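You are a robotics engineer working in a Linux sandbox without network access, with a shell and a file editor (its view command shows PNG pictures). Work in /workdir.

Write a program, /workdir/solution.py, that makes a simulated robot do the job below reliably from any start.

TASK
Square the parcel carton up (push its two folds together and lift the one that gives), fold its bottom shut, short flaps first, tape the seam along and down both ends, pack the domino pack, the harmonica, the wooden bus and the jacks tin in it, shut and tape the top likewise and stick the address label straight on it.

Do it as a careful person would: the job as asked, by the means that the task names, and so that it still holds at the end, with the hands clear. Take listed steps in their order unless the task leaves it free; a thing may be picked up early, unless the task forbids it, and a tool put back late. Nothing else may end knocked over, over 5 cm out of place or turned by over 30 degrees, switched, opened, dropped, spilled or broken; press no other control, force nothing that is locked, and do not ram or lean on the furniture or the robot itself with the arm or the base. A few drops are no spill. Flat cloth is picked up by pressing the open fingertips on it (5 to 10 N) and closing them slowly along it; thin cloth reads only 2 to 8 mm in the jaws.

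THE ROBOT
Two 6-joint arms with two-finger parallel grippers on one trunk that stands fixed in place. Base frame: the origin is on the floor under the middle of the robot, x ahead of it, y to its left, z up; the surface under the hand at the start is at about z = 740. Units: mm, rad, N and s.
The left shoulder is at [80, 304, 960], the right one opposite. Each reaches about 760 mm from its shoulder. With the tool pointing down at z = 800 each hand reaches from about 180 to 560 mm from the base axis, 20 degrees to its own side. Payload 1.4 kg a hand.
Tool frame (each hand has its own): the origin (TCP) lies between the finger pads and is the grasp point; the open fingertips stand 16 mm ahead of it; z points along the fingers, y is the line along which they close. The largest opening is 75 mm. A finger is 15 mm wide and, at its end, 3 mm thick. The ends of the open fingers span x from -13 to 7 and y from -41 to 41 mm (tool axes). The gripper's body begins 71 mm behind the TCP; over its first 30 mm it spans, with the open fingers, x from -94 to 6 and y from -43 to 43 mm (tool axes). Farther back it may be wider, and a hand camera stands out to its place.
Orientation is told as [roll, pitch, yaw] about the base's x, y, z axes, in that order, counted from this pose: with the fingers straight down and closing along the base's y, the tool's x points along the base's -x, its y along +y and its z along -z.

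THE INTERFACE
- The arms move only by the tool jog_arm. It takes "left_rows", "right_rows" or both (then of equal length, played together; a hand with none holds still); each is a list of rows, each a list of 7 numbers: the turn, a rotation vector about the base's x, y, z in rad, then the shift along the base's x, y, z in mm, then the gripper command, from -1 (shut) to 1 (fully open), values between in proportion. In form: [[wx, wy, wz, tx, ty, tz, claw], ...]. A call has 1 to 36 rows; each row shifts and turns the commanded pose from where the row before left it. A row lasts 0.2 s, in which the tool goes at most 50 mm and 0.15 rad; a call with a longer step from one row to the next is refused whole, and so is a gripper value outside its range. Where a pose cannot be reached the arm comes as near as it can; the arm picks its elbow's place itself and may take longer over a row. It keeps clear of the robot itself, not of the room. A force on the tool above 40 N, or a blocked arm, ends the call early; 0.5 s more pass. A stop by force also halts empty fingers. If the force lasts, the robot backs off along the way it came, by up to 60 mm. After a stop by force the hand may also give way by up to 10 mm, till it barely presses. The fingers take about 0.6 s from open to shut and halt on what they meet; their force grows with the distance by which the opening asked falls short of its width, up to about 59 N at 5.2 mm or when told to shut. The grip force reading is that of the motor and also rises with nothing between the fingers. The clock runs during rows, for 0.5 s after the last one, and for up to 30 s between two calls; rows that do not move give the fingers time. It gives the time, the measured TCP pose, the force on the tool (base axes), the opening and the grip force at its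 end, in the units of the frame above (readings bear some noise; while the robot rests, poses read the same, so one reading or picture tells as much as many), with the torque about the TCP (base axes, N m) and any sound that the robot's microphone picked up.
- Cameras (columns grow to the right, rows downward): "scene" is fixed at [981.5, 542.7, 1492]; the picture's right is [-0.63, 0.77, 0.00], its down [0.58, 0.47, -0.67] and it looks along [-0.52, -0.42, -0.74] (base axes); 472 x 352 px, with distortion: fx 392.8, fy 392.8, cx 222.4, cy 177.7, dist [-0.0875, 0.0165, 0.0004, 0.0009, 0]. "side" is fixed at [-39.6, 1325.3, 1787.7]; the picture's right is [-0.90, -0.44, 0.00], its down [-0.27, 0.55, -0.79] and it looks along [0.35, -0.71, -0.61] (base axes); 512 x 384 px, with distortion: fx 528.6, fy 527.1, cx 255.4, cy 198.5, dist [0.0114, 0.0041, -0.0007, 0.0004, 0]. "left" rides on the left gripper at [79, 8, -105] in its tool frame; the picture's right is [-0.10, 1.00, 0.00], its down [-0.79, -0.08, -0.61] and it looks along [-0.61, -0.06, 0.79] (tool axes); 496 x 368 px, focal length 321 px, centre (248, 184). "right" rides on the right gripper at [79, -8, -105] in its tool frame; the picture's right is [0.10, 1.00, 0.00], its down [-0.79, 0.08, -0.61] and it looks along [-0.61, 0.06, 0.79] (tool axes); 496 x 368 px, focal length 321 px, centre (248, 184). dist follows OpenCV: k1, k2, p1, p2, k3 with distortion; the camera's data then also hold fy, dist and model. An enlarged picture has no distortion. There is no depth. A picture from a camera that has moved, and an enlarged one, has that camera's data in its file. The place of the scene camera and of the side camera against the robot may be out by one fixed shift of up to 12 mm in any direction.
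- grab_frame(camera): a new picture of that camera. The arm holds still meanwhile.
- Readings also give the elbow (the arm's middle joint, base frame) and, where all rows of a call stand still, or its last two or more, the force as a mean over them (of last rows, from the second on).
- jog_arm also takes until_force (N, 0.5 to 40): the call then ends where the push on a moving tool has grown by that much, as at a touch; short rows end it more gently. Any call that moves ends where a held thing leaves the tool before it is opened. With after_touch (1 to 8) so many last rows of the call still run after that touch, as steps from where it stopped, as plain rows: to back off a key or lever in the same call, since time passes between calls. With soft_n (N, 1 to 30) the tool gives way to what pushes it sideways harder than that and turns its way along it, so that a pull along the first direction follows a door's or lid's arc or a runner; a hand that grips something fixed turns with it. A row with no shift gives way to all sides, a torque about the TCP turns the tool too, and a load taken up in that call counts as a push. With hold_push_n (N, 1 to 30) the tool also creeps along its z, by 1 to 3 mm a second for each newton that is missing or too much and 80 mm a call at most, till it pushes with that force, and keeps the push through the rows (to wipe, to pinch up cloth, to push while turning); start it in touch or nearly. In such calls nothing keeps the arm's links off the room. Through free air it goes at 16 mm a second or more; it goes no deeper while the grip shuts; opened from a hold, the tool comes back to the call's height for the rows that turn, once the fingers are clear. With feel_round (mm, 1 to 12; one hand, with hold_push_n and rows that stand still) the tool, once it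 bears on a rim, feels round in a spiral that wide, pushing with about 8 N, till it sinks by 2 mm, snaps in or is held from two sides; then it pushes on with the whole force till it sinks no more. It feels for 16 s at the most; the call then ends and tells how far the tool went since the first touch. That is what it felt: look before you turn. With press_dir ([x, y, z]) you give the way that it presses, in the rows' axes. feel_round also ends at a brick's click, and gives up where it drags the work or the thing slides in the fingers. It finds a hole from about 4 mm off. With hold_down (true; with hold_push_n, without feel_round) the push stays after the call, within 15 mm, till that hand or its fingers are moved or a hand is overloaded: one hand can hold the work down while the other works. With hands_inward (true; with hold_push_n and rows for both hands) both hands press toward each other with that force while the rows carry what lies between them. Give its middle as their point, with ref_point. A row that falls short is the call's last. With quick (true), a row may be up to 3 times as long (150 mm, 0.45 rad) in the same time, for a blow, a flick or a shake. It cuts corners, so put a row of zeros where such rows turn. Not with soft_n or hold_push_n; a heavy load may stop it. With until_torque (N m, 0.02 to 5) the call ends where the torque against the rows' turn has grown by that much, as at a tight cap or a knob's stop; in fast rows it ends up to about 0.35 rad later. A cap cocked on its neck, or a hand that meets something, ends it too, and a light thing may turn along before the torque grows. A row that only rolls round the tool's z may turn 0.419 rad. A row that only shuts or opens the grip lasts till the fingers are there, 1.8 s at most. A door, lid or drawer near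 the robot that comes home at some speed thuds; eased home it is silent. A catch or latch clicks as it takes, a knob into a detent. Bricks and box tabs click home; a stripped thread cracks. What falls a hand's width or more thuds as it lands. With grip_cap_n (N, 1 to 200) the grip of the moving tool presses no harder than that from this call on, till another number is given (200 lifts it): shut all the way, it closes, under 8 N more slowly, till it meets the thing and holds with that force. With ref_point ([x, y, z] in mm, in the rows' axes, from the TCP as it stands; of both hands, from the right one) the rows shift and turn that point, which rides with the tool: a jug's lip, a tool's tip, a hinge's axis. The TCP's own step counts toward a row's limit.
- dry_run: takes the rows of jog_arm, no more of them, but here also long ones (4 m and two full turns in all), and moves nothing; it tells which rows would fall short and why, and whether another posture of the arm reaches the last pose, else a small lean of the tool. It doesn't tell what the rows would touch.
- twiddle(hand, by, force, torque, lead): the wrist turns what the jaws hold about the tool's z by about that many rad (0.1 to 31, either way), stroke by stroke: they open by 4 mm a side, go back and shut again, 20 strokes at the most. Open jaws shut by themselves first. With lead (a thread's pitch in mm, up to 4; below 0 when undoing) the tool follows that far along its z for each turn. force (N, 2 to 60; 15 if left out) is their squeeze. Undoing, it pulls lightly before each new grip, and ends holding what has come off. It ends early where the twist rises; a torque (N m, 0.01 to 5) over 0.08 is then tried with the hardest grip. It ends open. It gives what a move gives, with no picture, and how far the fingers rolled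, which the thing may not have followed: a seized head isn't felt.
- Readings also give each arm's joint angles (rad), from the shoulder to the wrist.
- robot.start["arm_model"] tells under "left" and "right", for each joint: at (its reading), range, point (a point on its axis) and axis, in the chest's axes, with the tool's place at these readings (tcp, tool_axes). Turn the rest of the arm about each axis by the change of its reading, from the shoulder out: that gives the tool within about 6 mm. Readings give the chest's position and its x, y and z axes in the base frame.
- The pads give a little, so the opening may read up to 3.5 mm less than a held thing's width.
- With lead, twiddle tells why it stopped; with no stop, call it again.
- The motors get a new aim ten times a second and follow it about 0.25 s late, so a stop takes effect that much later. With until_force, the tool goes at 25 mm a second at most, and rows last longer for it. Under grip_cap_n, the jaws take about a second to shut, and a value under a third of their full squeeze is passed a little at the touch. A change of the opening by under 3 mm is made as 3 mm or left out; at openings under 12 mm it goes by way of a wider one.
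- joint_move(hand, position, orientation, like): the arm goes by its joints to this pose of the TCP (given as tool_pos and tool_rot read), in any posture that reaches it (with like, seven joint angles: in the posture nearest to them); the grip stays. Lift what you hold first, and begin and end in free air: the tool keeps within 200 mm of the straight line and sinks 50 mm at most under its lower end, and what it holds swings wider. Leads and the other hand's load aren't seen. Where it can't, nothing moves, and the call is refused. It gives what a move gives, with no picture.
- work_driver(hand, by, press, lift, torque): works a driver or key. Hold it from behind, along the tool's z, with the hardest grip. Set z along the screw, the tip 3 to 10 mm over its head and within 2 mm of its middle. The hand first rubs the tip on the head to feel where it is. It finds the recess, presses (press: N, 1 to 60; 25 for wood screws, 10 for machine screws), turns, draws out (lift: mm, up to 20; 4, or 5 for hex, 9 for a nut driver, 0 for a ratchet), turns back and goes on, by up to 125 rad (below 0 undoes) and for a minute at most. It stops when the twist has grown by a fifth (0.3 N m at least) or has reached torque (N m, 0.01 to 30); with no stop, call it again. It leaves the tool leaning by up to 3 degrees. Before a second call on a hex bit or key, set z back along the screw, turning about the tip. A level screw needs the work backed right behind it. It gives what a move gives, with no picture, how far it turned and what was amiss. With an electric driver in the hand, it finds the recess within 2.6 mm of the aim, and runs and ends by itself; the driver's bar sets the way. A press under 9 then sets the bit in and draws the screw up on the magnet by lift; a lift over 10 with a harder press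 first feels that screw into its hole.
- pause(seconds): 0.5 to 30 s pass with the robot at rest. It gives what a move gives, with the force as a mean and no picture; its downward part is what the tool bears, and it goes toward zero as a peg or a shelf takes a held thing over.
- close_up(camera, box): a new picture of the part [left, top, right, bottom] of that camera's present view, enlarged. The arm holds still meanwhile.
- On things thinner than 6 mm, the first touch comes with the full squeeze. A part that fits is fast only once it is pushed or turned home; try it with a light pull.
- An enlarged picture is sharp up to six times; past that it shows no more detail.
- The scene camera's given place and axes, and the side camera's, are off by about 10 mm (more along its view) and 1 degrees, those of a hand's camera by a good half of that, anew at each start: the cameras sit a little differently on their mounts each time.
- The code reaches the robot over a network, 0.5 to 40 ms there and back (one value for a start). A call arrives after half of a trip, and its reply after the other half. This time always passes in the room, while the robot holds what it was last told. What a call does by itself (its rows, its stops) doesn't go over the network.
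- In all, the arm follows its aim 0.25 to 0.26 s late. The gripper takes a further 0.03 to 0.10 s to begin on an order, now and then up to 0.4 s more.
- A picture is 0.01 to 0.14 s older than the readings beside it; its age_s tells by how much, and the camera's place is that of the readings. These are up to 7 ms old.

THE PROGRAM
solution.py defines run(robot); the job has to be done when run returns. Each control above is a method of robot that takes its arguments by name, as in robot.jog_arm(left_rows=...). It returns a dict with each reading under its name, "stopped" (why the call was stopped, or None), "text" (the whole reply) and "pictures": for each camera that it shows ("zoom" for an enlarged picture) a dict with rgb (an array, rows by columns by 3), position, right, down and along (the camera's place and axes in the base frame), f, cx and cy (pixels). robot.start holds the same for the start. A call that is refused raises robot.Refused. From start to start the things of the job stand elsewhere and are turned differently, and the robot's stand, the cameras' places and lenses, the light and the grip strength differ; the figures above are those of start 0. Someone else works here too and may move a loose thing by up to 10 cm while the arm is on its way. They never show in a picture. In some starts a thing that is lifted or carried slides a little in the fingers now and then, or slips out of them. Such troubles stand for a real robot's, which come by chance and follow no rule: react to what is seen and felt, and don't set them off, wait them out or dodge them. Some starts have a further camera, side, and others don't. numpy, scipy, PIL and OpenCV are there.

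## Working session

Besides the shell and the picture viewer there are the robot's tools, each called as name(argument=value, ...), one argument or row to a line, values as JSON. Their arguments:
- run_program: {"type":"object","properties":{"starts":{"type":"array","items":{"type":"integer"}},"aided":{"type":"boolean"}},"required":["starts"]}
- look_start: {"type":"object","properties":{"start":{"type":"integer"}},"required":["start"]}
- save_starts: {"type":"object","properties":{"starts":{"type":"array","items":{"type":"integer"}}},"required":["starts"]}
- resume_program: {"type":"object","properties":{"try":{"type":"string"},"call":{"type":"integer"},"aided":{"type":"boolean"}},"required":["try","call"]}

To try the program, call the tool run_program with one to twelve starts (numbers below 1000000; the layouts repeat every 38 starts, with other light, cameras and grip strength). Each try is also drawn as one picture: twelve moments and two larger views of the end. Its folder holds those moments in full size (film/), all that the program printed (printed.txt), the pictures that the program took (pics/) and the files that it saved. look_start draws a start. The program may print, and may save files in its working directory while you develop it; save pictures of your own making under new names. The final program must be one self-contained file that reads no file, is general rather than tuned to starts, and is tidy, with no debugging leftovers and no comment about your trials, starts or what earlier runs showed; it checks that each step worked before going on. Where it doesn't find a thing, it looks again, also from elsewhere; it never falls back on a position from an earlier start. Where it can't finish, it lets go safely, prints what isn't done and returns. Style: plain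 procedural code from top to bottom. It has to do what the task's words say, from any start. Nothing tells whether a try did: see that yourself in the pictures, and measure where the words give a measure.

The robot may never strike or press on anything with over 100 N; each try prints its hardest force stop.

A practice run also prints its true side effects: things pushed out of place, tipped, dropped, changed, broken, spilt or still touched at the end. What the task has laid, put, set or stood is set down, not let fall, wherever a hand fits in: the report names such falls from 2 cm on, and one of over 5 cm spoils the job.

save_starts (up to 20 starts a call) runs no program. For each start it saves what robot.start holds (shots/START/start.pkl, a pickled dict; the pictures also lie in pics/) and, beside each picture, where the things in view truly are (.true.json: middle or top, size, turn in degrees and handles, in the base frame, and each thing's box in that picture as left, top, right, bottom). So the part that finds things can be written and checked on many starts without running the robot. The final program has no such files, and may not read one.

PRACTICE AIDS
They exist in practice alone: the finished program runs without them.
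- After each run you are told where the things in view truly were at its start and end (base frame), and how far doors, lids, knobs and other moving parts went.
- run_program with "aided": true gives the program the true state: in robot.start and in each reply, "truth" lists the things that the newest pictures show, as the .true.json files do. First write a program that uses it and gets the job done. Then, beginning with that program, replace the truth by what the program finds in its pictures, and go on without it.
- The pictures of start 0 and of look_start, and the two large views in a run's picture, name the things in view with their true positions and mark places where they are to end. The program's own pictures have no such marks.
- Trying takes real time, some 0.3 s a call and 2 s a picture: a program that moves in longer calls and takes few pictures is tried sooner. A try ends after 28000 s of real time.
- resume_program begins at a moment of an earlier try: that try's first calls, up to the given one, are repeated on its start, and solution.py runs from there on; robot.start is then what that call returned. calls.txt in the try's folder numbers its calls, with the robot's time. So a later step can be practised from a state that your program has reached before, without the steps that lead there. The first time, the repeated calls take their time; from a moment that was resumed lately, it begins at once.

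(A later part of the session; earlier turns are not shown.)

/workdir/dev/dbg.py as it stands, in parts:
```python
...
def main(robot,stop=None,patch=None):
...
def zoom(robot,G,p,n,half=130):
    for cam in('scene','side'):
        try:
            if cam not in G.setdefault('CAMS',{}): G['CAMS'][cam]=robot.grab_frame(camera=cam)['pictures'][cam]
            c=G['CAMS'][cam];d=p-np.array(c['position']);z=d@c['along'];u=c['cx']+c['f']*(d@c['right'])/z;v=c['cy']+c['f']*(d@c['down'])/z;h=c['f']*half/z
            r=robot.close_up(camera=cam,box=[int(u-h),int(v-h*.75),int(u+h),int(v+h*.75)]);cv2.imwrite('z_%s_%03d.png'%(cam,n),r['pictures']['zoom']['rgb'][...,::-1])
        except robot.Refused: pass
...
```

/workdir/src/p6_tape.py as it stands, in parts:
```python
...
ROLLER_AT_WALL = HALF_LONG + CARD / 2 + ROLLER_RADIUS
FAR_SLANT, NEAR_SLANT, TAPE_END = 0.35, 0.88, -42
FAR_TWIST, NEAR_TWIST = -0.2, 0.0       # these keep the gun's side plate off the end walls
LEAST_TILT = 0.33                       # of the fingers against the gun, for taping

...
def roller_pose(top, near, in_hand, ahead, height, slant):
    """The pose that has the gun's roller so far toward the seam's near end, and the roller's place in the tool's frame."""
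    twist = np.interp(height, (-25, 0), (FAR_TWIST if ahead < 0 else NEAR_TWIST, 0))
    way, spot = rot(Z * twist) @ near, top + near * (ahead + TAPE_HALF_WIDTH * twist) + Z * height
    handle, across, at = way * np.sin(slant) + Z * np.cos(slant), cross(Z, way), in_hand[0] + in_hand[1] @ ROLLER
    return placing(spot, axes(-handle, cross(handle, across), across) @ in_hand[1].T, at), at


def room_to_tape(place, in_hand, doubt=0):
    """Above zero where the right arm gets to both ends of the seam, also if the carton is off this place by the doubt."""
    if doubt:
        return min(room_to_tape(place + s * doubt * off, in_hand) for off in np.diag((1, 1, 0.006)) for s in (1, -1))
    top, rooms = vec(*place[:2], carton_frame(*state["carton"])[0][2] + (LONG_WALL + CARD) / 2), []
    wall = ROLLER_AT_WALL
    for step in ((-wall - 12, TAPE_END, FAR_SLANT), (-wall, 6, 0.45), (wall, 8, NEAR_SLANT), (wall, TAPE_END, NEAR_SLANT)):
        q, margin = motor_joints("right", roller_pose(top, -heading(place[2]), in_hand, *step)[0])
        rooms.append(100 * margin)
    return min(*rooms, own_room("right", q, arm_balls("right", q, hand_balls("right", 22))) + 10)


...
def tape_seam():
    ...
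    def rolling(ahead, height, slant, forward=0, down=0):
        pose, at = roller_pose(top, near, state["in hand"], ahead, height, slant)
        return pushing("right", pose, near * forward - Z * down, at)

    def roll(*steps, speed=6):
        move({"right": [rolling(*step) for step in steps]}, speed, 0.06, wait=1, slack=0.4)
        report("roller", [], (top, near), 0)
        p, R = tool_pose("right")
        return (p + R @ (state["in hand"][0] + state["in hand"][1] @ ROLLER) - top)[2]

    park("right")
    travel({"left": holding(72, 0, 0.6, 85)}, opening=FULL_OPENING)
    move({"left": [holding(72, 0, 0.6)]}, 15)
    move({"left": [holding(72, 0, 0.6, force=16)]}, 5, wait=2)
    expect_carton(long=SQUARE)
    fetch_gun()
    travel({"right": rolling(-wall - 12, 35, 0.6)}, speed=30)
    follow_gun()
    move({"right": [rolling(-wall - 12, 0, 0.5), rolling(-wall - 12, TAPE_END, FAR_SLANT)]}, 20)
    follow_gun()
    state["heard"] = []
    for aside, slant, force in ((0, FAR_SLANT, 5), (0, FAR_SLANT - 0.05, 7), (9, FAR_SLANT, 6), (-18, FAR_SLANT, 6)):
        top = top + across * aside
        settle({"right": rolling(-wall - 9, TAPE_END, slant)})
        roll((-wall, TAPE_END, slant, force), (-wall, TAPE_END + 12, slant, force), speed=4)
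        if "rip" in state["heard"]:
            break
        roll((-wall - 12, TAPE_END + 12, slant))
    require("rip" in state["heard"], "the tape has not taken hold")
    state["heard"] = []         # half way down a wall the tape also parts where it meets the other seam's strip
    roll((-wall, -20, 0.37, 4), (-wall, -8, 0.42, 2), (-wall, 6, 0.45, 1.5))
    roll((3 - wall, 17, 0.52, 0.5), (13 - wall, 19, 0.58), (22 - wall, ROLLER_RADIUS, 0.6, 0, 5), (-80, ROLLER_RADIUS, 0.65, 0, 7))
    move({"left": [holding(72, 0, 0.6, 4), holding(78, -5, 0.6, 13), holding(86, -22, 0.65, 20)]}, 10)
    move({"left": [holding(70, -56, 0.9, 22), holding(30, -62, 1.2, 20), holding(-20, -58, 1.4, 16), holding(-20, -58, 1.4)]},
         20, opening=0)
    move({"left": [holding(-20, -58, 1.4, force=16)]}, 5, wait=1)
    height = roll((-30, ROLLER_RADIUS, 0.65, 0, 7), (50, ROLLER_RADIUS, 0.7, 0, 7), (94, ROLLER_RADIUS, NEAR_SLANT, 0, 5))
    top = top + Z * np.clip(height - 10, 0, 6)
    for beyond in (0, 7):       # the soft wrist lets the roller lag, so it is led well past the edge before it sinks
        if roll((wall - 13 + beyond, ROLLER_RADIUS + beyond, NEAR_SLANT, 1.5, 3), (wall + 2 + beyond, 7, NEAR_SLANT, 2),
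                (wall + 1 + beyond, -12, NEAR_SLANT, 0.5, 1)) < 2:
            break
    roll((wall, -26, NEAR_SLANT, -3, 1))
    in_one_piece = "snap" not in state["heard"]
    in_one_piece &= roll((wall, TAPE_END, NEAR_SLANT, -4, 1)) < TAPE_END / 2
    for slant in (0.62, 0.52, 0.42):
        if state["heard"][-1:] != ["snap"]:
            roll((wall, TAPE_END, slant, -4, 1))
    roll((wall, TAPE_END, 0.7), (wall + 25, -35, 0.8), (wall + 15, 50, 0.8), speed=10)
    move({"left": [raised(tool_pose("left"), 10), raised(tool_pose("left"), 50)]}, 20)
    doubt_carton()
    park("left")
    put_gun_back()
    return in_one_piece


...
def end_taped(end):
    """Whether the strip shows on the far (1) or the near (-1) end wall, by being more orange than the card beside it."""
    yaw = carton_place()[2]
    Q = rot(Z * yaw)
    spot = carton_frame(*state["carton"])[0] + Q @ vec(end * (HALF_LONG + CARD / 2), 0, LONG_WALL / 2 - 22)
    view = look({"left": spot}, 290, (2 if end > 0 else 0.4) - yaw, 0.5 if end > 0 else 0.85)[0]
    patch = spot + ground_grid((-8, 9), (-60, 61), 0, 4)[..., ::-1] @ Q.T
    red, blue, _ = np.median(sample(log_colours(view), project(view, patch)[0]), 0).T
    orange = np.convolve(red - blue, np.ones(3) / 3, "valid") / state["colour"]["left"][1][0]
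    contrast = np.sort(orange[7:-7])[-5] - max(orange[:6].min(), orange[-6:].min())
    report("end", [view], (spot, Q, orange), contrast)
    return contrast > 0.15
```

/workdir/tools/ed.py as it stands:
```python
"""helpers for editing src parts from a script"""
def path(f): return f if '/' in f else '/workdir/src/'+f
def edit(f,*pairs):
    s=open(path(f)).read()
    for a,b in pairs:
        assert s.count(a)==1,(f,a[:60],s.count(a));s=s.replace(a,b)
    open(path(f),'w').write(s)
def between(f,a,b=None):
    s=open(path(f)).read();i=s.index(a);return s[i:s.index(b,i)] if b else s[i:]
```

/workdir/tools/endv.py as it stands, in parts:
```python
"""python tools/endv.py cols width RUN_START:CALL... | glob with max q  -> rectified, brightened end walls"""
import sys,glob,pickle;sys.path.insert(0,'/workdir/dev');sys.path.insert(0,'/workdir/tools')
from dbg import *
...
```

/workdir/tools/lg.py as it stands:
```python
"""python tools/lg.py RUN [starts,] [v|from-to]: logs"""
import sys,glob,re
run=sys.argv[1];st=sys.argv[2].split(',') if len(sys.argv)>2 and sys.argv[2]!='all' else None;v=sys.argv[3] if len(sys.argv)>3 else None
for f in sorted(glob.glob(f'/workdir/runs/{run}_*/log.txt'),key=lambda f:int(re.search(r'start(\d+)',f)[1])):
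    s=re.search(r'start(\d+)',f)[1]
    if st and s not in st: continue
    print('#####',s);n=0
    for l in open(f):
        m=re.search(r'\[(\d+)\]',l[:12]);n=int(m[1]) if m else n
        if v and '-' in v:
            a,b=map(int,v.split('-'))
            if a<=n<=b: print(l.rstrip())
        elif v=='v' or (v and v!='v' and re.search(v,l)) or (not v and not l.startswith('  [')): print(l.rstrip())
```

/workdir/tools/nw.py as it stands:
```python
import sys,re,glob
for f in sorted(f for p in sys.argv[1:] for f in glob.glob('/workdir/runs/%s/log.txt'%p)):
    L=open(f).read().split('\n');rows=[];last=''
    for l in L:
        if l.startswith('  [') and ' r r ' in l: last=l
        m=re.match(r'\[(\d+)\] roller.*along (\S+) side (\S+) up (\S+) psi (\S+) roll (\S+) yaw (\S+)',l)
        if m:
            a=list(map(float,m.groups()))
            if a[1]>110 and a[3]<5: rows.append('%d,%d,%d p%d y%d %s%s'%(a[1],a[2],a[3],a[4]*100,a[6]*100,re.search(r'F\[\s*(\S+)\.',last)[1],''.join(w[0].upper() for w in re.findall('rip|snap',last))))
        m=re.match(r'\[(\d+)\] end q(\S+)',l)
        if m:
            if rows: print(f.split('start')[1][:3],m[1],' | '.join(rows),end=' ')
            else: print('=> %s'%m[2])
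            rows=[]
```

```bash
cd /workdir; python3 tools/nw.py '103_*' | cut -c1-230
```

```text
124 183 134,-4,-18 p83 y-1 -0 | 125,0,-25 p86 y-1 -3 | 124,0,-43 p86 y-2 -2R | 126,-2,-41 p61 y-2 -5S => 0.37
124 379 136,-3,-17 p83 y0 -0R | 124,-1,-23 p87 y-2 -3 | 124,-1,-38 p87 y-1 -4 | 124,-1,-37 p62 y-2 -6RS => 0.13
125 298 133,-2,-20 p85 y-5 0 | 126,0,-28 p87 y-5 -1 | 125,0,-44 p88 y-5 -3 | 126,-1,-42 p61 y-2 -5S => 0.01
125 518 133,-1,-15 p85 y-4 1R | 123,3,-24 p89 y-5 -2 | 122,3,-39 p89 y-4 -4 | 122,2,-38 p63 y-3 -8RS => 0.51
126 184 135,-1,-21 p82 y-1 -0 | 126,3,-29 p86 y-1 -1 | 125,2,-45 p86 y-1 -3 | 125,1,-42 p61 y-1 -6S => -0.01
127 174 137,-3,-15 p83 y0 -1 | 123,-1,-20 p88 y-1 -2 | 122,0,-36 p88 y-1 -3 | 122,-1,-36 p63 y-1 -4RS => 0.43
127 407 135,-9,-17 p84 y-6 -1R | 125,-3,-26 p87 y-6 -2 | 124,-2,-41 p88 y-5 -3 | 123,0,-39 p62 y-4 -6SRS => 0.01
128 215 134,-1,-18 p83 y-1 1 | 123,2,-25 p88 y-1 -3 | 122,2,-41 p89 y-2 -4 | 124,0,-40 p63 y-2 -6RS => 0.45
128 414 137,-3,-16 p85 y-6 0 | 123,0,-23 p90 y-6 -1 | 123,0,-39 p90 y-6 -3 | 123,0,-37 p64 y-4 -5RS => 0.29
129 181 139,-6,-21 p82 y-1 -0 | 124,0,-25 p86 y0 -1 | 122,1,-39 p87 y0 -3 | 124,0,-39 p62 y-1 -4RS => 0.53
129 377 133,0,-14 p84 y-1 -0 | 121,4,-20 p88 y-2 -1 | 121,5,-36 p88 y-2 -4 | 122,2,-36 p63 y-3 -5RS => 0.54
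130 168 132,-1,-20 p83 y0 0 | 121,3,-29 p86 y-1 -2 | 121,3,-44 p87 y-1 -3 | 122,1,-43 p61 y-1 -6RS => 0.42
130 373 134,0,-19 p83 y-1 -0R | 122,5,-27 p87 y-2 -2 | 121,5,-41 p88 y-2 -4 | 122,4,-40 p63 y-2 -6RS => 0.57
132 180 135,0,-19 p83 y-1 -0 | 125,2,-27 p87 y-2 -2 | 123,3,-42 p87 y-2 -2 | 123,2,-41 p62 y-1 -5S => 0.05
132 379 135,-2,-21 p84 y-3 0R | 125,2,-28 p88 y-4 -2R | 124,3,-44 p88 y-4 -3 | 124,2,-42 p62 y-3 -6SRS => 0.39
133 188 134,-1,-20 p83 y-2 0 | 125,4,-27 p87 y-2 -2 | 124,4,-43 p87 y-2 -2 | 125,2,-42 p61 y-1 -6RS => 0.33
133 382 136,-1,-18 p83 y-3 -0 | 124,4,-25 p88 y-3 -2 | 123,4,-40 p88 y-3 -2 | 123,3,-41 p62 y-3 -6RS => 0.22
134 183 131,0,-14 p84 y0 0 | 123,1,-23 p86 y-1 -3 | 122,1,-38 p87 y-1 -2R | 122,0,-36 p62 y-1 -6S => 0.59
134 380 134,-2,-20 p83 y-2 -1R | 122,3,-25 p88 y-2 -3 | 121,3,-40 p88 y-3 -3 | 121,2,-40 p63 y-2 -7RS => 0.44
135 184 134,-1,-19 p83 y0 0 | 125,1,-27 p86 y0 -3 | 124,2,-44 p86 y0 -4R | 125,1,-42 p61 y0 -4S => 0.46
135 394 135,-1,-18 p83 y0 -1R | 125,2,-27 p87 y-1 -3 | 124,3,-42 p87 y-1 -4R | 123,3,-40 p62 y-2 -6S => 0.24
```

```bash
cd /workdir; cat > /tmp/e.py <<'EOF'
import sys;sys.path.insert(0,'/workdir/tools')
from ed import *
edit('p6_tape.py',
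("""FAR_SLANT, NEAR_SLANT, TAPE_END = 0.35, 0.88, -42
FAR_TWIST, NEAR_TWIST = -0.2, 0.0       # these keep the gun's side plate off the end walls
""","""FAR_SLANT, NEAR_SLANT, FAR_END, NEAR_END = 0.35, 0.88, -42, -37
FAR_TWIST = -0.2                        # keeps the gun's side plate off the far end wall
"""),
("(FAR_TWIST if ahead < 0 else NEAR_TWIST, 0))","(FAR_TWIST * (ahead < 0), 0))"),
("((-wall - 12, TAPE_END, FAR_SLANT), (-wall, 6, 0.45), (wall, 8, NEAR_SLANT), (wall, TAPE_END, NEAR_SLANT))","((-wall - 12, FAR_END, FAR_SLANT), (-wall, 6, 0.45), (wall, 8, NEAR_SLANT), (wall, FAR_END, NEAR_SLANT))"),
("rolling(-wall - 12, TAPE_END, FAR_SLANT)]","rolling(-wall - 12, FAR_END, FAR_SLANT)]"),
("rolling(-wall - 9, TAPE_END, slant)","rolling(-wall - 9, FAR_END, slant)"),
("roll((-wall, TAPE_END, slant, force), (-wall, TAPE_END + 12, slant, force), speed=4)","roll((-wall, FAR_END, slant, force), (-wall, FAR_END + 12, slant, force), speed=4)"),
("roll((-wall - 12, TAPE_END + 12, slant))","roll((-wall - 12, FAR_END + 12, slant))"),
("""    roll((wall, -26, NEAR_SLANT, -3, 1))
    in_one_piece = "snap" not in state["heard"]
    in_one_piece &= roll((wall, TAPE_END, NEAR_SLANT, -4, 1)) < TAPE_END / 2
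    for slant in (0.62, 0.52, 0.42):
        if state["heard"][-1:] != ["snap"]:
            roll((wall, TAPE_END, slant, -4, 1))
    roll((wall, TAPE_END, 0.7), (wall + 25, -35, 0.8), (wall + 15, 50, 0.8), speed=10)
""","""    in_one_piece, state["heard"] = "snap" not in state["heard"], []
    for force in (6, 7.5):
        height = roll((wall, -22, NEAR_SLANT, -force, 1), (wall, NEAR_END, NEAR_SLANT, -force, 1), speed=4)
        if state["heard"]:
            break
    for slant in (0.62, 0.52, 0.42):
        if state["heard"][-1:] != ["snap"]:
            roll((wall, NEAR_END, slant, -4, 1))
    roll((wall, NEAR_END, 0.7), (wall + 25, -32, 0.8), (wall + 15, 50, 0.8), speed=10)
"""),
("    return in_one_piece\n","    return in_one_piece and height < NEAR_END / 2\n"),
("contrast > 0.15","contrast > 0.09"))
EOF
python3 /tmp/e.py; grep -n TAPE_END src/* dev/*.py | head; cat > solution.py <<'EOF'
import sys;sys.path.insert(0,'/workdir/dev'); import dbg
def run(robot): dbg.main(robot,stop='turn the carton over')
EOF
grep -h "=== .* tape the" runs/103_start12[57]/log.txt runs/103_start131/log.txt; ls runs | grep -E '^10[345]'
```

```text
dev/t_tape.py:3:G,S,W,T=setup(12);vec=G['vec'];Wl=G['ROLLER_AT_WALL'];E=G['TAPE_END'];tool=G['hand_balls']('right',22)
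=== [117] tape the bottom  t=348 real=488 cpu=28
=== [468] tape the top  t=1361 real=1992 cpu=89
=== [123] tape the bottom  t=371 real=512 cpu=29
=== [357] tape the top  t=1037 real=1391 cpu=66
=== [126] tape the bottom  t=377 real=511 cpu=29
103_start124
103_start125
103_start126
103_start127
103_start128
103_start129
103_start130
103_start131
103_start132
103_start133
103_start134
103_start135
104_start126
105_start132
```

resume_program(
  try="103_start126",
  call=134,
)

```text
start 126: the program ran to its end; ended at 546 s after 51 calls; force stops 0; side effects: none; picture: runs/106_start126/film.png
truly, at the start (base frame, mm): parcel carton middle [422.0, 154.0, 751.0], turned -92.0 degrees; domino pack middle [306.0, 440.0, 763.0], turned -8.0 degrees; parcel carton inside top [382.0, 156.0, 827.0], turned -92.0 degrees; harmonica middle [291.0, 337.0, 759.0], turned -143.0 degrees; wooden bus middle [488.0, -358.0, 764.0], turned -6.0 degrees; jacks tin middle [413.0, 374.0, 763.0], turned -158.0 degrees; address label middle [497.0, 387.0, 824.0], turned -92.0 degrees; parcel carton back bottom flap middle [333.0, 7.0, 760.0], turned to 0.0 degrees (shut 90.0, open 0.0); parcel carton left bottom flap middle [343.0, 192.0, 757.0], turned to 0.0 degrees (shut 90.0, open 0.0); parcel carton back wall middle [417.0, 5.0, 760.0], turned to 178.0 degrees (shut 90.0, open 0.0); parcel carton front bottom flap middle [338.0, 157.0, 751.0], turned to 0.0 degrees (shut 90.0, open 0.0); parcel carton left wall middle [423.0, 190.0, 757.0], turned to 2.0 degrees (shut 90.0, open 0.0); packing board middle [419.0, 79.0, 744.0], turned -92.0 degrees; parcel carton back top flap middle [501.0, 2.0, 760.0], turned to 0.0 degrees (shut 90.0, open 0.0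); parcel carton left top flap middle [503.0, 187.0, 757.0], turned to 0.0 degrees (shut 90.0, open 0.0); label feeder middle [530.0, 386.0, 786.0], turned -92.0 degrees
truly, at the end (base frame, mm): parcel carton middle [382.0, 26.0, 870.0], turned -158.0 degrees; domino pack middle [307.0, 440.0, 763.0], turned -8.0 degrees; parcel carton inside top [411.0, -45.0, 910.0], turned -158.0 degrees; harmonica middle [291.0, 337.0, 759.0], turned -143.0 degrees; wooden bus middle [488.0, -358.0, 764.0], turned -6.0 degrees; jacks tin middle [414.0, 374.0, 763.0], turned -158.0 degrees; address label middle [497.0, 387.0, 824.0], turned -92.0 degrees; parcel carton right bottom flap middle [340.0, -76.0, 910.0], turned to 92.8 degrees (shut 90.0, open 0.0); parcel carton right wall middle [304.0, -88.0, 870.0], turned to 87.5 degrees (shut 90.0, open 0.0); parcel carton front bottom flap middle [396.0, -10.0, 916.0], turned to 90.3 degrees (shut 90.0, open 0.0); parcel carton back bottom flap middle [419.0, -84.0, 916.0], turned to 90.3 degrees (shut 90.0, open 0.0); parcel carton right top flap middle [304.0, -88.0, 791.0], turned to -0.0 degrees (shut 90.0, open 0.0); parcel carton back wall middle [434.0, -119.0, 870.0], turned to 92.5 degrees (shut 90.0, open 0.0); parcel carton left bottom flap middle [476.0, -18.0, 912.0], turned to 90.7 degrees (shut 90.0, open 0.0); parcel carton front top flap middle [383.0, 25.0, 787.0], turned to 1.7 degrees (shut 90.0, open 0.0); parcel carton left wall middle [512.0, -5.0, 870.0], turned to 87.5 degrees (shut 90.0, open 0.0)
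truly, parts that move: parcel carton back bottom flap turns from 90 (shut) to 0 (open) degrees: 0 at the start, 0 to 90.4 on the way, 90.3 at the end; parcel carton left bottom flap turns from 90 (shut) to 0 (open) degrees: 0 at the start, 0 to 90.7 on the way, 90.7 at the end; parcel carton back wall turns from 90 (shut) to 0 (open) degrees: 178 at the start, 92.5 to 178 on the way, 92.5 at the end; parcel carton front bottom flap turns from 90 (shut) to 0 (open) degrees: 0 at the start, 0 to 90.4 on the way, 90.3 at the end; parcel carton left wall turns from 90 (shut) to 0 (open) degrees: 2 at the start, 2 to 87.5 on the way, 87.5 at the end; parcel carton back top flap turns from 90 (shut) to 0 (open) degrees: 0 at the start, -1.9 to 2 on the way, 0.3 at the end; parcel carton left top flap turns from 90 (shut) to 0 (open) degrees: 0 at the start, 0 to 0 on the way, 0 at the end; parcel carton right bottom flap turns from 90 (shut) to 0 (open) degrees: 92.9 at the start, 92.8 to 92.9 on the way, 92.8 at the end
/workdir/dev/lib.py:345: RuntimeWarning: Mean of empty slice.
  R=Rot.align_vectors(o-o.mean(0),a-a.mean(0))[0].as_matrix();c=o.mean(0)-R@a.mean(0)
  ret = ret.dtype.type(ret / rcount)
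stopped before turn the carton over
```

resume_program(
  try="103_start132",
  call=130,
)

```text
start 132: the program ran to its end; ended at 521 s after 52 calls; force stops 0; side effects: none; picture: runs/107_start132/film.png
truly, at the start (base frame, mm): parcel carton middle [405.0, 5.0, 751.0], turned -90.0 degrees; domino pack middle [254.0, 326.0, 763.0], turned -155.0 degrees; parcel carton inside top [365.0, 5.0, 827.0], turned -90.0 degrees; harmonica middle [285.0, 215.0, 759.0], turned -93.0 degrees; wooden bus middle [344.0, -523.0, 761.0], turned -108.0 degrees; jacks tin middle [380.0, 366.0, 763.0], turned 164.0 degrees; address label middle [473.0, 240.0, 824.0], turned -90.0 degrees; red tape gun middle [389.0, -371.0, 778.0], turned 2.0 degrees; teal painting shirt middle [381.0, 529.0, 772.0], its own corners (two of the hem, then the upper outer ends) [[296.0, 515.0, 742.0], [373.0, 533.0, 741.0], [429.0, 431.0, 741.0], [324.0, 603.0, 741.0]], the middle of its top edge [471.0, 502.0, 742.0], 20% lying open; parcel carton right bottom flap middle [325.0, -180.0, 753.0], turned to -0.0 degrees (shut 90.0, open 0.0); parcel carton right wall middle [405.0, -180.0, 753.0], turned to 2.0 degrees (shut 90.0, open 0.0); parcel carton back bottom flap middle [321.0, -145.0, 760.0], turned to 0.0 degrees (shut 90.0, open 0.0); parcel carton back wall middle [405.0, -145.0, 760.0], turned to 178.0 degrees (shut 90.0, open 0.0); parcel carton back top flap middle [489.0, -145.0, 760.0], turned to 0.0 degrees (shut 90.0, open 0.0); label feeder middle [506.0, 240.0, 786.0], turned -90.0 degrees; packing board middle [405.0, -70.0, 744.0], turned -90.0 degrees
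truly, at the end (base frame, mm): parcel carton middle [411.0, -13.0, 870.0], turned -162.0 degrees; domino pack middle [254.0, 326.0, 763.0], turned -155.0 degrees; parcel carton inside top [434.0, -86.0, 910.0], turned -162.0 degrees; harmonica middle [285.0, 215.0, 759.0], turned -93.0 degrees; wooden bus middle [344.0, -523.0, 761.0], turned -108.0 degrees; jacks tin middle [380.0, 366.0, 763.0], turned 164.0 degrees; address label middle [473.0, 240.0, 824.0], turned -90.0 degrees; parcel carton right wall middle [325.0, -121.0, 870.0], turned to 87.5 degrees (shut 90.0, open 0.0); parcel carton right bottom flap middle [362.0, -111.0, 911.0], turned to 92.3 degrees (shut 90.0, open 0.0); parcel carton front bottom flap middle [423.0, -49.0, 916.0], turned to 90.4 degrees (shut 90.0, open 0.0); parcel carton right top flap middle [325.0, -121.0, 791.0], turned to -0.0 degrees (shut 90.0, open 0.0); parcel carton back bottom flap middle [440.0, -125.0, 916.0], turned to 90.3 degrees (shut 90.0, open 0.0); parcel carton back wall middle [452.0, -161.0, 870.0], turned to 92.5 degrees (shut 90.0, open 0.0); parcel carton front top flap middle [411.0, -13.0, 787.0], turned to 1.0 degrees (shut 90.0, open 0.0); parcel carton left bottom flap middle [501.0, -63.0, 910.0], turned to 93.0 degrees (shut 90.0, open 0.0); packing board middle [405.0, -70.0, 744.0], turned -90.0 degrees
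truly, parts that move: parcel carton right bottom flap turns from 90 (shut) to 0 (open) degrees: -0 at the start, -0 to 92.3 on the way, 92.3 at the end; parcel carton right wall turns from 90 (shut) to 0 (open) degrees: 2 at the start, 2 to 87.5 on the way, 87.5 at the end; parcel carton back bottom flap turns from 90 (shut) to 0 (open) degrees: 0 at the start, 0 to 90.4 on the way, 90.3 at the end; parcel carton back wall turns from 90 (shut) to 0 (open) degrees: 178 at the start, 92.5 to 178 on the way, 92.5 at the end; parcel carton back top flap turns from 90 (shut) to 0 (open) degrees: 0 at the start, -1.5 to 2.2 on the way, 0.6 at the end; parcel carton front bottom flap turns from 90 (shut) to 0 (open) degrees: 52.3 at the start, 52.3 to 90.4 on the way, 90.4 at the end; parcel carton left bottom flap turns from 90 (shut) to 0 (open) degrees: 93 at the start, 93 to 93 on the way, 93 at the end; parcel carton right top flap turns from 90 (shut) to 0 (open) degrees: -0 at the start, -0 to -0 on the way, -0 at the end
/workdir/dev/lib.py:345: RuntimeWarning: Mean of empty slice.
  R=Rot.align_vectors(o-o.mean(0),a-a.mean(0))[0].as_matrix();c=o.mean(0)-R@a.mean(0)
  ret = ret.dtype.type(ret / rcount)
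stopped before turn the carton over
```

```bash
cd /workdir; python3 tools/nw.py '10[67]_*' | cut -c1-230; python3 tools/lg.py 103 131 112-200 | cut -c1-200 | head -120
```

```text
126 183 134,0,-21 p83 y-1 0R | 124,4,-39 p87 y-1 -5R | 126,2,-39 p60 y0 -6S => 0.57
132 179 136,0,-19 p83 y-1 1 | 122,4,-35 p88 y-2 -5R | 124,1,-35 p62 y-2 -6RS => 0.42
##### 131
  [112] lr l [ 312.   42. 1125.] F[-1. -1. -2.] w74.8 r [ 287. -212. 1151.] F[0. 1. 0.] w74.8
[114] carton q0.77 on flaps [420.2 -98.6] 11.1 sh 90.0 fl [90. 90. 54. -3.] | err [0.4 0.7 0.1] -0.3 wz -1.00 TRUE sh 87.4 fl [92, 92, 52, -1]
  [115] lr l [ 375.   15. 1041.] F[-1.  1.  1.] w0.0 r [ 381. -174. 1016.] F[-3.  1. -2.] w0.0
  [116] lr l [ 397.    8. 1004.] F[-0. -0.  0.] w0.0 r [ 441. -208. 1001.] F[-3.  1.  1.] w0.0
  [117] lr l [403.   4. 961.] F[1. 0. 2.] w0.0 r [ 441. -199.  908.] F[-2.  1.  0.] w0.0
  [118] lr l [399.   3. 960.] F[ 1.  1. -0.] w0.0 r [ 440. -201.  907.] F[-1.  1.  0.] w0.0
  [119] lr l [403. -18. 964.] F[-2.  1.  1.] w0.0 r [ 434. -175.  905.] F[ 3. -2. -1.] w0.0
  [120] l l [417. -72. 916.] F[-2.  5.  5.] w0.0
  [122] lr l [ 399.    9. 1001.] F[-0.  1. -1.] w0.0 r [ 440. -206. 1000.] F[ 1. -1. -1.] w0.0
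  [123] lr l [ 339.   28. 1092.] F[-2. -0. -1.] w75.1 r [ 314. -186. 1085.] F[ 2. -0.  1.] w74.8
  [124] lr l [ 308.   41. 1126.] F[-0. -1. -1.] w75.1 r [ 282. -214. 1149.] F[-0.  0. -1.] w74.8
[126] carton q0.77 on flaps [ 419.6 -106. ] 10.5 sh 90.0 fl [90. 90. 52. 49.] | err [-2.2  2.5  0.1] -0.7 wz -1.00 TRUE sh 87.5 fl [92, 92, 52, 51]
=== [126] tape the bottom  t=377 real=511 cpu=29
  [127] r r [ 339. -393. 1055.] F[-1. -0. -1.] w74.8
  [128] l l [ 353. -106. 1014.] F[-1.  3. -1.] w75.1
  [129] l l [ 351. -121. 1010.] F[-1.  1.  1.] w75.1
  [130] l l [ 356. -129.  931.] F[-1.  2.  7.] w75.1
  [131] l l [ 352. -122.  914.] F[-1. -1. 20.] w74.8
  [132] r r [ 447. -320.  935.] F[ 0. -0.  2.] w74.8
[133] gun q0.91 at [ 486.3 -334.4] 1.0 err [-2.2  1.8] -0.1 tilt 0
  [134] r r [ 459. -351.  825.] F[ 3. -0.  1.] w54.7
  [135] r r [ 450. -355.  827.] F[ 0.  0. -1.] w54.7
  [136] r r [ 450. -353.  813.] F[0. 0. 1.] w54.7
[137] gun q0.36 at [ 486.4 -335.2] 0.4 err [-2.2  1. ] -0.6 tilt 0
  [138] r r [ 450. -352.  764.] F[-0.  1.  2.] w54.7
  [139] r r [ 451. -353.  765.] F[-1.  1.  1.] w21.8
  [140] r r [ 437. -352.  832.] F[ 0.  0. -6.] w21.8
  [141] r r [ 475. -164. 1159.] F[-0.  0. -5.] w21.8
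  [142] r r [ 478.  -85. 1109.] F[-2. -0. -5.] w21.8
[143] held gun q0.92 [-1.1  0.   3.2] err centre [2.  9.2 3.2] handle [2.2 9.7 4.3] tilt -0.7
  [144] r r [ 529.  -67. 1055.] F[-4. -1. -5.] w21.8
[145] held gun q0.93 [-0.3 -0.2  3.7] err centre [2.  9.7 3.3] handle [ 2.7 10.8  3.6] tilt -1.1
  [146] r r [ 527.  -67. 1054.] F[ 5. -1. -3.] w21.8
  [147] r r [ 527.  -67. 1057.] F[-4. -0. -5.] w21.8
  [148] r r [ 515.  -69. 1063.] F[ 5. -0. -5.] w21.8  heard: rip, rip
[148] roller q0.00 along -125.6 side 1.7 up -33.9 psi 0.34 roll 0.01 yaw 0.20
  [149] r r [ 494.  -79. 1099.] F[-1.  1. -4.] w21.8
[149] roller q0.00 along -124.8 side 2.0 up 5.9 psi 0.45 roll 0.01 yaw 0.01
  [150] r r [ 437. -100. 1079.] F[ 9.  2. -1.] w21.8
[150] roller q0.00 along -109.0 side 27.7 up 6.6 psi 0.72 roll 0.09 yaw 0.03
  [151] l l [ 336. -106.  942.] F[-0. -3.  3.] w75.1
  [152] l l [428. -54. 927.] F[-1. -1.  5.] w0.0
  [153] l l [424. -48. 911.] F[-2. -0. 20.] w0.0
  [154] r r [ 213. -129. 1072.] F[5. 3. 2.] w21.8  heard: snap
  [155] r r [ 213. -129. 1072.] F[5. 3. 0.] w21.8
[155] roller q0.00 along 90.2 side -5.5 up 15.9 psi 0.89 roll -0.02 yaw -0.01
  [156] r r [ 176. -130. 1071.] F[-0.  1.  4.] w21.8
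[156] roller q0.00 along 120.7 side -23.8 up 13.1 psi 0.93 roll -0.07 yaw -0.05
  [157] r r [ 170. -131. 1070.] F[-1.  2.  4.] w21.8
[157] roller q0.00 along 126.7 side -23.2 up 12.8 psi 0.93 roll -0.07 yaw -0.05
  [158] r r [ 180. -129. 1063.] F[-2.  2.  4.] w21.8
[158] roller q0.00 along 104.9 side -24.5 up 16.6 psi 1.02 roll -0.04 yaw -0.08
  [159] r r [ 182. -127. 1057.] F[-0.  3.  8.] w21.8
[159] roller q0.00 along 96.6 side -30.4 up 18.1 psi 1.07 roll -0.05 yaw -0.11
  [160] r r [ 178. -134. 1127.] F[ 0.  2. -5.] w21.8
[160] roller q0.00 along 134.4 side -8.6 up 57.3 psi 0.82 roll -0.02 yaw -0.02
  [161] l l [410. -55. 958.] F[-0.  0. -2.] w0.0
  [162] l l [ 344.  386. 1039.] F[2. 0. 1.] w0.0
  [163] r r [ 446. -282.  968.] F[-0.  0. -3.] w21.8
  [164] r r [ 451. -350.  816.] F[-1.  0. -2.] w21.8
  [165] r r [ 456. -351.  814.] F[ 1.  0. -3.] w21.8
  [166] r r [ 460. -354.  788.] F[-1.  0.  1.] w21.8
  [167] r r [ 460. -353.  787.] F[-2.  1.  0.] w21.8
  [168] r r [ 457. -354.  770.] F[ 1. -1.  2.] w21.8
  [169] r r [ 446. -352.  761.] F[-0. -0.  1.] w54.7
  [170] r r [ 446. -352.  837.] F[-0.  1. -2.] w54.7
  [171] lr l [ 391.  174. 1093.] F[ 0. -0.  0.] w74.8 r [ 364. -216. 1053.] F[-0. -1. -1.] w74.8
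  [172] lr l [ 339.   43. 1134.] F[ 0.  0. -0.] w74.8 r [ 280. -219. 1146.] F[ 0. -1. -2.] w74.8
[174] carton q0.72 on flaps [297.1 -70.8] -17.8 sh 90.0 fl [90. 90. 74. 68.] | err [0.4 6.5 3.7] 1.5 wz -0.97 TRUE sh 88.2 fl [92, 92, 10, 53]
[174] seam q-0.00 [ 0. 28. -0.  0.]
!! [174] Could not tape the bottom: the seam is not taped from end to end tape:118 require:24
  [175] r r [ 280. -219. 1146.] F[-0. -0. -1.] w74.8
  [176] r r [ 253. -220. 1248.] F[ 1. -0. -1.] w74.8
  [177] l l [ 339.   43. 1134.] F[ 1. -1.  0.] w74.8
  [178] l l [ 316.   53. 1235.] F[-0.  1. -1.] w74.8
  [179] l l [ 340.  389. 1042.] F[-2. -1. -1.] w74.8
  [180] r r [ 334. -363. 1070.] F[-2.  0. -2.] w74.8
  [181] r r [ 338. -394. 1052.] F[-0. -1.  0.] w74.8
  [182] lr l [ 249.   98. 1122.] F[ 0.  0. -1.] w74.8 r [ 258. -194. 1078.] F[1. 0. 1.] w74.8
  [183] lr l [ 220.   77. 1134.] F[-0. -2.  1.] w74.8 r [ 243. -176. 1081.] F[0. 1. 0.] w74.8
[185] carton q0.78 on flaps [302.2 -82.4] -11.7 sh 91.4 fl [78. 85. 91. 41.] | err [ 5.4 -5.   3.8] 7.6 wz -0.97 TRUE sh 88.2 fl [92, 92, 10, 53]
!! [185] Could not tape the bottom: the ends of the seam are out of reach tape:115 require:24
  [186] r r [ 242. -176. 1081.] F[1. 1. 1.] w74.8
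  [187] r r [ 223. -182. 1186.] F[ 1. -0. -2.] w74.8
  [188] l l [ 220.   77. 1134.] F[-0. -1.  1.] w74.8
  [189] l l [ 197.   89. 1234.] F[-0. -1. -0.] w74.8
  [190] l l [ 348.  306. 1073.] F[ 0.  0. -0.] w74.8
  [191] l l [ 339.  388. 1042.] F[-1. -0. -0.] w74.8
  [192] r r [ 334. -354. 1069.] F[1. 1. 0.] w74.8
  [193] r r [ 337. -394. 1052.] F[-0.  2. -0.] w74.8
  [194] lr l [ 242.   76. 1128.] F[ 0.  0. -2.] w74.8 r [ 255. -197. 1080.] F[-0.  1.  1.] w74.8
  [195] lr l [ 225.   65. 1134.] F[-1.  0.  1.] w74.8 r [ 248. -189. 1081.] F[-0.  1.  1.] w74.8
[197] carton q0.79 on flaps [300.3 -73.7] -17.1 sh 89.2 fl [ 67.  83. 105.  58.] | err [3.5 3.6 3.8] 2.1 wz -0.97 TRUE sh 88.2 fl [92, 92, 10, 53]
!! [197] Could not tape the bottom: the ends of the seam are out of reach tape:115 require:24
  [198] r r [ 248. -189. 1081.] F[-1.  1.  1.] w74.8
  [199] r r [ 228. -193. 1186.] F[1. 0. 0.] w74.8
  [200] l l [ 225.   65. 1134.] F[-1. -0.  0.] w74.8
```

```bash
cd /workdir; ls runs/103_start131 runs/103_start131/film; ls runs/103_start131/pics | sed -n '1,200p' | tr '\n' ' ' | cut -c1-1500; cat tools/ov.py
```

```text
runs/103_start131:
calls.txt
ck
film
film.png
log.txt
pics
printed.txt
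rep
solution.py

runs/103_start131/film:
00_0s.png
01_26s.png
02_51s.png
03_90s.png
04_121s.png
05_163s.png
06_196s.png
07_251s.png
08_320s.png
09_415s.png
10_523s.png
11_628s.png
000_left.json 000_left.png 000_right.json 000_right.png 000_scene.json 000_scene.png 000_side.json 000_side.png 001_left.json 001_left.png 002_right.json 002_right.png 005_left.json 005_left.png 006_right.json 006_right.png 009_left.json 009_left.png 010_right.json 010_right.png 014_left.json 014_left.png 015_right.json 015_right.png 018_left.json 018_left.png 019_right.json 019_right.png 022_left.json 022_left.png 023_right.json 023_right.png 026_left.json 026_left.png 027_right.json 027_right.png 031_left.json 031_left.png 032_right.json 032_right.png 035_left.json 035_left.png 036_right.json 036_right.png 040_left.json 040_left.png 041_right.json 041_right.png 044_left.json 044_left.png 046_left.json 046_left.png 049_right.json 049_right.png 052_left.json 052_left.png 053_right.json 053_right.png 076_left.json 076_left.png 077_right.json 077_right.png 092_left.json 092_left.png 093_right.json 093_right.png 107_left.json 107_left.png 108_right.json 108_right.png 117_left.json 117_left.png 118_right.json 118_right.png 130_left.json 130_left.png 131_right.json 131_right.png 144_left.json 144_left.png 145_right.json 145_right.png 158_left.json 158_left.png 159_right.json 159_right.png 167_right.json 167_right.png 172_right.json 172_right.png 178_right.json 178_right.png 181_right.json 181_right.png 211_left.json 211_left.png 212_right.json 212_right.png 224_left.json 224_left.png 225_right.json 225_right.png 237_left.json 237_left.png 238_right.json 238_right.png 250_left.json
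"""python tools/ov.py cols scale RUN_START:CALL[:i,j] ... : views of reports with the found solid"""
import sys;sys.path.insert(0,'/workdir/dev');sys.path.insert(0,'/workdir/tools')
from dbg import *;from mont import mont
G=load();ims=[];lab=[]
for a in sys.argv[3:]:
    a=a.split(':');r,s=a[0].split('_')
    for f in sorted(glob.glob(f'/workdir/runs/{r}_start{s}/rep/{int(a[1]):03d}_*.pkl')):
        R=pickle.load(open(f,'rb'));S=R['state'];G['state'].update(S);t=R['tag'];fd=R['found']
        for i,v in enumerate(R['views']):
            if len(a)>2 and str(i) not in a[2].split(','): continue
            v=fat(G,v);p,Q=v['tool']
            sol={'carton':lambda:G['carton_solid'](S['carton'][0],fd),'flat':lambda:G['flat_solid'](*fd),'gun':lambda:G['lying_gun'](*fd),'label':lambda:G['label_solid'](*fd),
                 'held gun':lambda:G['gun_solid'](p+Q@S['in hand'][0],Q@S['in hand'][1])}.get(t,lambda:G['item_solid'](t,*fd) if t in G['ITEMS'] else fd if isinstance(fd,list) else [])()
            ims.append(overlay(G,v,[sol] if not os.environ.get('RAW') else []));lab.append(f'{s}:{a[1]} {v["hand"]} {t} {R["q"]:.2f}')
mont(ims,'/workdir/v/a.png',int(sys.argv[1]),float(sys.argv[2]),lab)
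```

```bash
cd /workdir; python3 tools/ov.py 2 1.0 103_131:126 103_131:143 103_131:145
```

```text
(no output)
```

View /workdir/v/a.png

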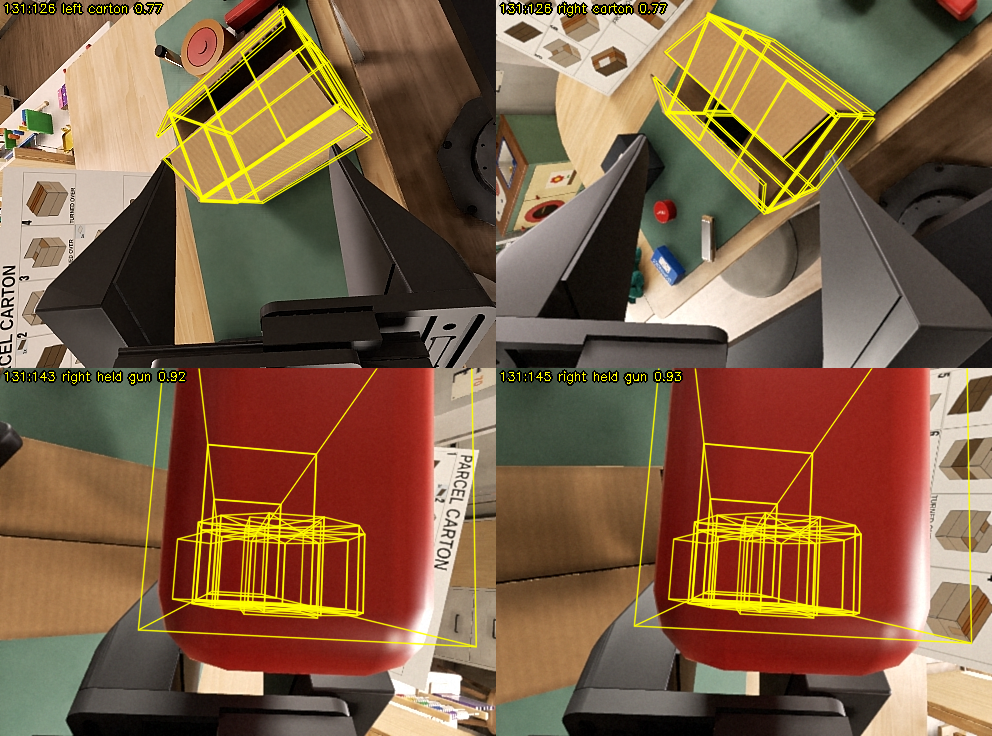

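View /workdir/runs/103_start131/film/09_415s.png

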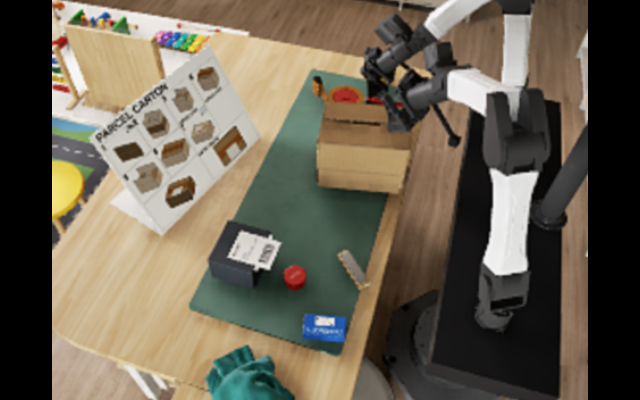

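```bash
cd /workdir; cat > solution.py <<'EOF'
import sys;sys.path.insert(0,'/workdir/dev')
import dbg
def hook(G,L,zoom):
    p,R=G['tool_pose']('right');S=G['state'];d=p+R@(S['in hand'][0]+S['in hand'][1]@G['ROLLER'])-L['top']
    if not(d[2]>-3): G['HOOK']=hook;return
    w=L['wall'];r=G['ROLLER_RADIUS']
    zoom(-110,80)
    for st in ((3-w,17,.52,.5),(13-w,19,.58),(22-w,r,.6,0,5),(-90,r,.62,0,6),(-80,r,.65,0,7)):
        L['roll'](st);zoom(-110,80)
    raise SystemError('done')
def run(robot): dbg.main(robot,patch=lambda G:G.update(HOOK=hook))
EOF
cat tools/zm.py; grep -n "ROLLER\b\|ROLLER_RADIUS\|def gun_solid" -A0 src/p4_things.py; sed -n 1,60p src/p4_things.py
```

```text
"""python tools/zm.py cam cols width RUN_startS...  -> all z_ pictures of these runs"""
import sys,glob;sys.path.insert(0,'/workdir/tools');import cv2;from mont import mont
cam,cols,w=sys.argv[1:4];ims=[];lab=[]
for d in sys.argv[4:]:
    for f in sorted(glob.glob(f'/workdir/runs/{d}/z_{cam}_*.png')):
        ims.append(cv2.resize(cv2.imread(f),(int(w),int(w)*3//4),interpolation=cv2.INTER_AREA));lab.append(d.split('start')[1]+'/'+f[-7:-4])
mont(ims,'/workdir/v/a.png',int(cols),1,lab)
21:ROLL, ROLLER, ROLLER_RADIUS, GUN_HALF_WIDTH = vec(38, 11, 0), vec(142, -51, 0), 11.5, 29
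--
126:def gun_solid(middle, R, nose=True):


# ---------------------------------------------------------------- finding things

# Ranges of log(red / green), log(blue / green) and log brightness, counted from the carton's colour.
COLOURS = {"card": ((-0.06, 0.15), (-0.2, 0.06), (-9, 0.3)), "shaded card": ((-0.04, 0.6), (-0.7, 0.06), (-9, -0.45)),
           "board": ((-0.8, -0.33), (0.08, 0.42), (-9, 9)),
           "wood": ((-0.2, -0.04), (0.03, 0.22), (-0.3, 9)), "blue": ((-9, -0.35), (0.55, 9), (-9, 9)),
           "red": ((0.2, 9), (0.0, 9), (-9, 9)), "deep red": ((0.7, 9), (-9, 9), (-9, 9)),
           "yellow": ((-0.35, -0.03), (-9, -0.1), (-9, 9)), "pale yellow": ((-0.35, -0.08), (-9, 0.05), (0.25, 9)),
           "lit yellow": ((-0.35, -0.17), (-9, 0.17), (0.25, 9)), "deep yellow": ((-0.35, 0.18), (-9, -0.65), (-9, 9)),
           "tape": ((-9, 9), (-9, -0.25), (-9, 9)), "dark": ((-9, 9), (-9, 9), (-9, -1)),
           "orange": ((0.0, 9), (-9, -0.12), (-9, 9)), "steel": ((-0.3, -0.12), (0.19, 0.5), (-1.5, 9)),
           "dark steel": ((-0.33, -0.07), (0.19, 0.5), (-9, -1.3)),
           "white": ((-0.34, -0.12), (0.24, 0.55), (0.0, 9)), "black": ((-0.36, -0.1), (0.27, 0.7), (-9, -0.5))}
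# The things to pack: their size, the colours of their upper part, and that part's size.
ITEMS = {"domino pack": (vec(90, 46, 28), ["blue"], vec(90, 46, 28)), "jacks tin": (vec(52, 52, 28), ["red"], vec(52, 52, 28)),
         "wooden bus": (vec(80, 32, 30), ["yellow", "pale yellow", "lit yellow", "deep yellow"], vec(79, 25, 24)),
         "harmonica": (vec(102, 28, 20), ["steel", "dark steel"], vec(90, 25, 5))}
FEEDER, LABEL = vec(118, 120, 75), vec(100, 76, 0.4)
ROLL, ROLLER, ROLLER_RADIUS, GUN_HALF_WIDTH = vec(38, 11, 0), vec(142, -51, 0), 11.5, 29
CORNERS = vec(*[(i, j, k) for i in (-1, 1) for j in (-1, 1) for k in (-1, 1)])


def silhouette(view, solid):
    """1 where the picture would show the solid."""
    middles, Rs, halves = stack(solid)
    pixels, depths = project(view, middles[:, None] + (CORNERS * halves[:, None]) @ Rs.transpose(0, 2, 1))
    mask = np.zeros(view["free"].shape, np.uint8)
    for corners in (pixels[depths.min(1) > 15] * 16).astype(np.int32):
        cv2.fillConvexPoly(mask, cv2.convexHull(corners), 1, cv2.LINE_8, 4)
    return mask


def log_colours(view):
    red, green, blue = np.log(cv2.GaussianBlur(view["rgb"], (3, 3), 0.6) + 6).transpose(2, 0, 1)
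    return np.dstack([red - green, blue - green, green])


def learn_colours(views, flat, board):
    """Each camera's colour of card, and how strongly it tells the board from that."""
    for hand in HANDS:
        on_card, on_board = [], []
        for view in (view for view in views if view["hand"] == hand):
            colours, free, card = log_colours(view), view["free"] > 0.9, silhouette(view, flat) > 0
            on_card.append(colours[free & card])
            on_board.append(colours[free & ~card & (silhouette(view, board) > 0) & (warmth(view) < 0)])
        card = np.median(np.vstack(on_card), 0)
        strength = norm((np.median(np.vstack(on_board), 0) - card)[:2]) / 0.55
        state["colour"][hand] = card, vec(strength, strength, 1)


def coloured(view, names):
    """From 0 to 1, how well each pixel has one of these colours."""
    if "tints" not in view:
        card, strength = state["colour"][view["hand"]]
        view["tints"] = ((log_colours(view) - card) / strength).astype(np.float32)
    fits = []
    for name in names:
        low, high = np.array(COLOURS[name], np.float32).T
```

resume_program(
  try="103_start131",
  call=126,
)

```text
start 131: the program ran to its end; ended at 450 s after 42 calls; force stops 0; side effects: parcel front bottom is still touched; parcel gun is still touched; picture: runs/108_start131/film.png
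truly, at the start (base frame, mm): parcel carton middle [510.0, 42.0, 751.0], turned -91.0 degrees; domino pack middle [384.0, 383.0, 763.0], turned 12.0 degrees; parcel carton inside top [470.0, 43.0, 827.0], turned -91.0 degrees; harmonica middle [362.0, 218.0, 759.0], turned 135.0 degrees; wooden bus middle [454.0, -460.0, 764.0], turned 78.0 degrees; jacks tin middle [484.0, 284.0, 763.0], turned -125.0 degrees; address label middle [582.0, 276.0, 824.0], turned -91.0 degrees; parcel carton left bottom flap middle [431.0, 78.0, 757.0], turned to 0.0 degrees (shut 90.0, open 0.0); parcel carton front bottom flap middle [426.0, 43.0, 751.0], turned to 0.0 degrees (shut 90.0, open 0.0); parcel carton back bottom flap middle [424.0, -107.0, 760.0], turned to 0.0 degrees (shut 90.0, open 0.0); parcel carton left wall middle [511.0, 77.0, 757.0], turned to 2.0 degrees (shut 90.0, open 0.0); parcel carton right bottom flap middle [427.0, -142.0, 753.0], turned to -0.0 degrees (shut 90.0, open 0.0); label feeder middle [615.0, 275.0, 786.0], turned -91.0 degrees; parcel carton left top flap middle [590.0, 76.0, 757.0], turned to 0.0 degrees (shut 90.0, open 0.0); parcel carton back wall middle [508.0, -108.0, 760.0], turned to 178.0 degrees (shut 90.0, open 0.0); packing board middle [509.0, -33.0, 744.0], turned -91.0 degrees
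truly, at the end (base frame, mm): parcel carton middle [410.0, -23.0, 870.0], turned -169.0 degrees; domino pack middle [384.0, 383.0, 763.0], turned 12.0 degrees; parcel carton inside top [424.0, -98.0, 910.0], turned -169.0 degrees; harmonica middle [362.0, 218.0, 759.0], turned 135.0 degrees; wooden bus middle [455.0, -460.0, 764.0], turned 78.0 degrees; jacks tin middle [484.0, 285.0, 763.0], turned -125.0 degrees; address label middle [582.0, 276.0, 824.0], turned -91.0 degrees; parcel carton right bottom flap middle [349.0, -114.0, 911.0], turned to 92.4 degrees (shut 90.0, open 0.0); red tape gun middle [454.0, -104.0, 1071.0], turned 12.0 degrees; parcel carton back bottom flap middle [425.0, -138.0, 916.0], turned to 90.1 degrees (shut 90.0, open 0.0); parcel carton front bottom flap middle [417.0, -60.0, 916.0], turned to 90.4 degrees (shut 90.0, open 0.0); parcel carton back wall middle [432.0, -175.0, 870.0], turned to 92.6 degrees (shut 90.0, open 0.0); parcel carton right top flap middle [311.0, -120.0, 790.0], turned to 0.0 degrees (shut 90.0, open 0.0); parcel carton left bottom flap middle [493.0, -84.0, 911.0], turned to 91.8 degrees (shut 90.0, open 0.0); parcel carton back top flap middle [432.0, -177.0, 787.0], turned to -2.2 degrees (shut 90.0, open 0.0); parcel carton front top flap middle [410.0, -26.0, 787.0], turned to 4.6 degrees (shut 90.0, open 0.0)
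truly, parts that move: parcel carton left bottom flap turns from 90 (shut) to 0 (open) degrees: 0 at the start, -3.7 to 153.7 on the way, 91.8 at the end; parcel carton front bottom flap turns from 90 (shut) to 0 (open) degrees: 0 at the start, -1.5 to 90.4 on the way, 90.4 at the end; parcel carton back bottom flap turns from 90 (shut) to 0 (open) degrees: 0 at the start, -4.9 to 90.4 on the way, 90.1 at the end; parcel carton left wall turns from 90 (shut) to 0 (open) degrees: 2 at the start, 2 to 134.4 on the way, 87.4 at the end; parcel carton right bottom flap turns from 90 (shut) to 0 (open) degrees: -0 at the start, -0.3 to 154.5 on the way, 92.4 at the end; parcel carton left top flap turns from 90 (shut) to 0 (open) degrees: 0 at the start, 0 to 0 on the way, 0 at the end; parcel carton back wall turns from 90 (shut) to 0 (open) degrees: 178 at the start, 45.6 to 178 on the way, 92.6 at the end; parcel carton right top flap turns from 90 (shut) to 0 (open) degrees: -0 at the start, -0 to -0 on the way, 0 at the end
CRASH tape the bottom SystemError('done')
```

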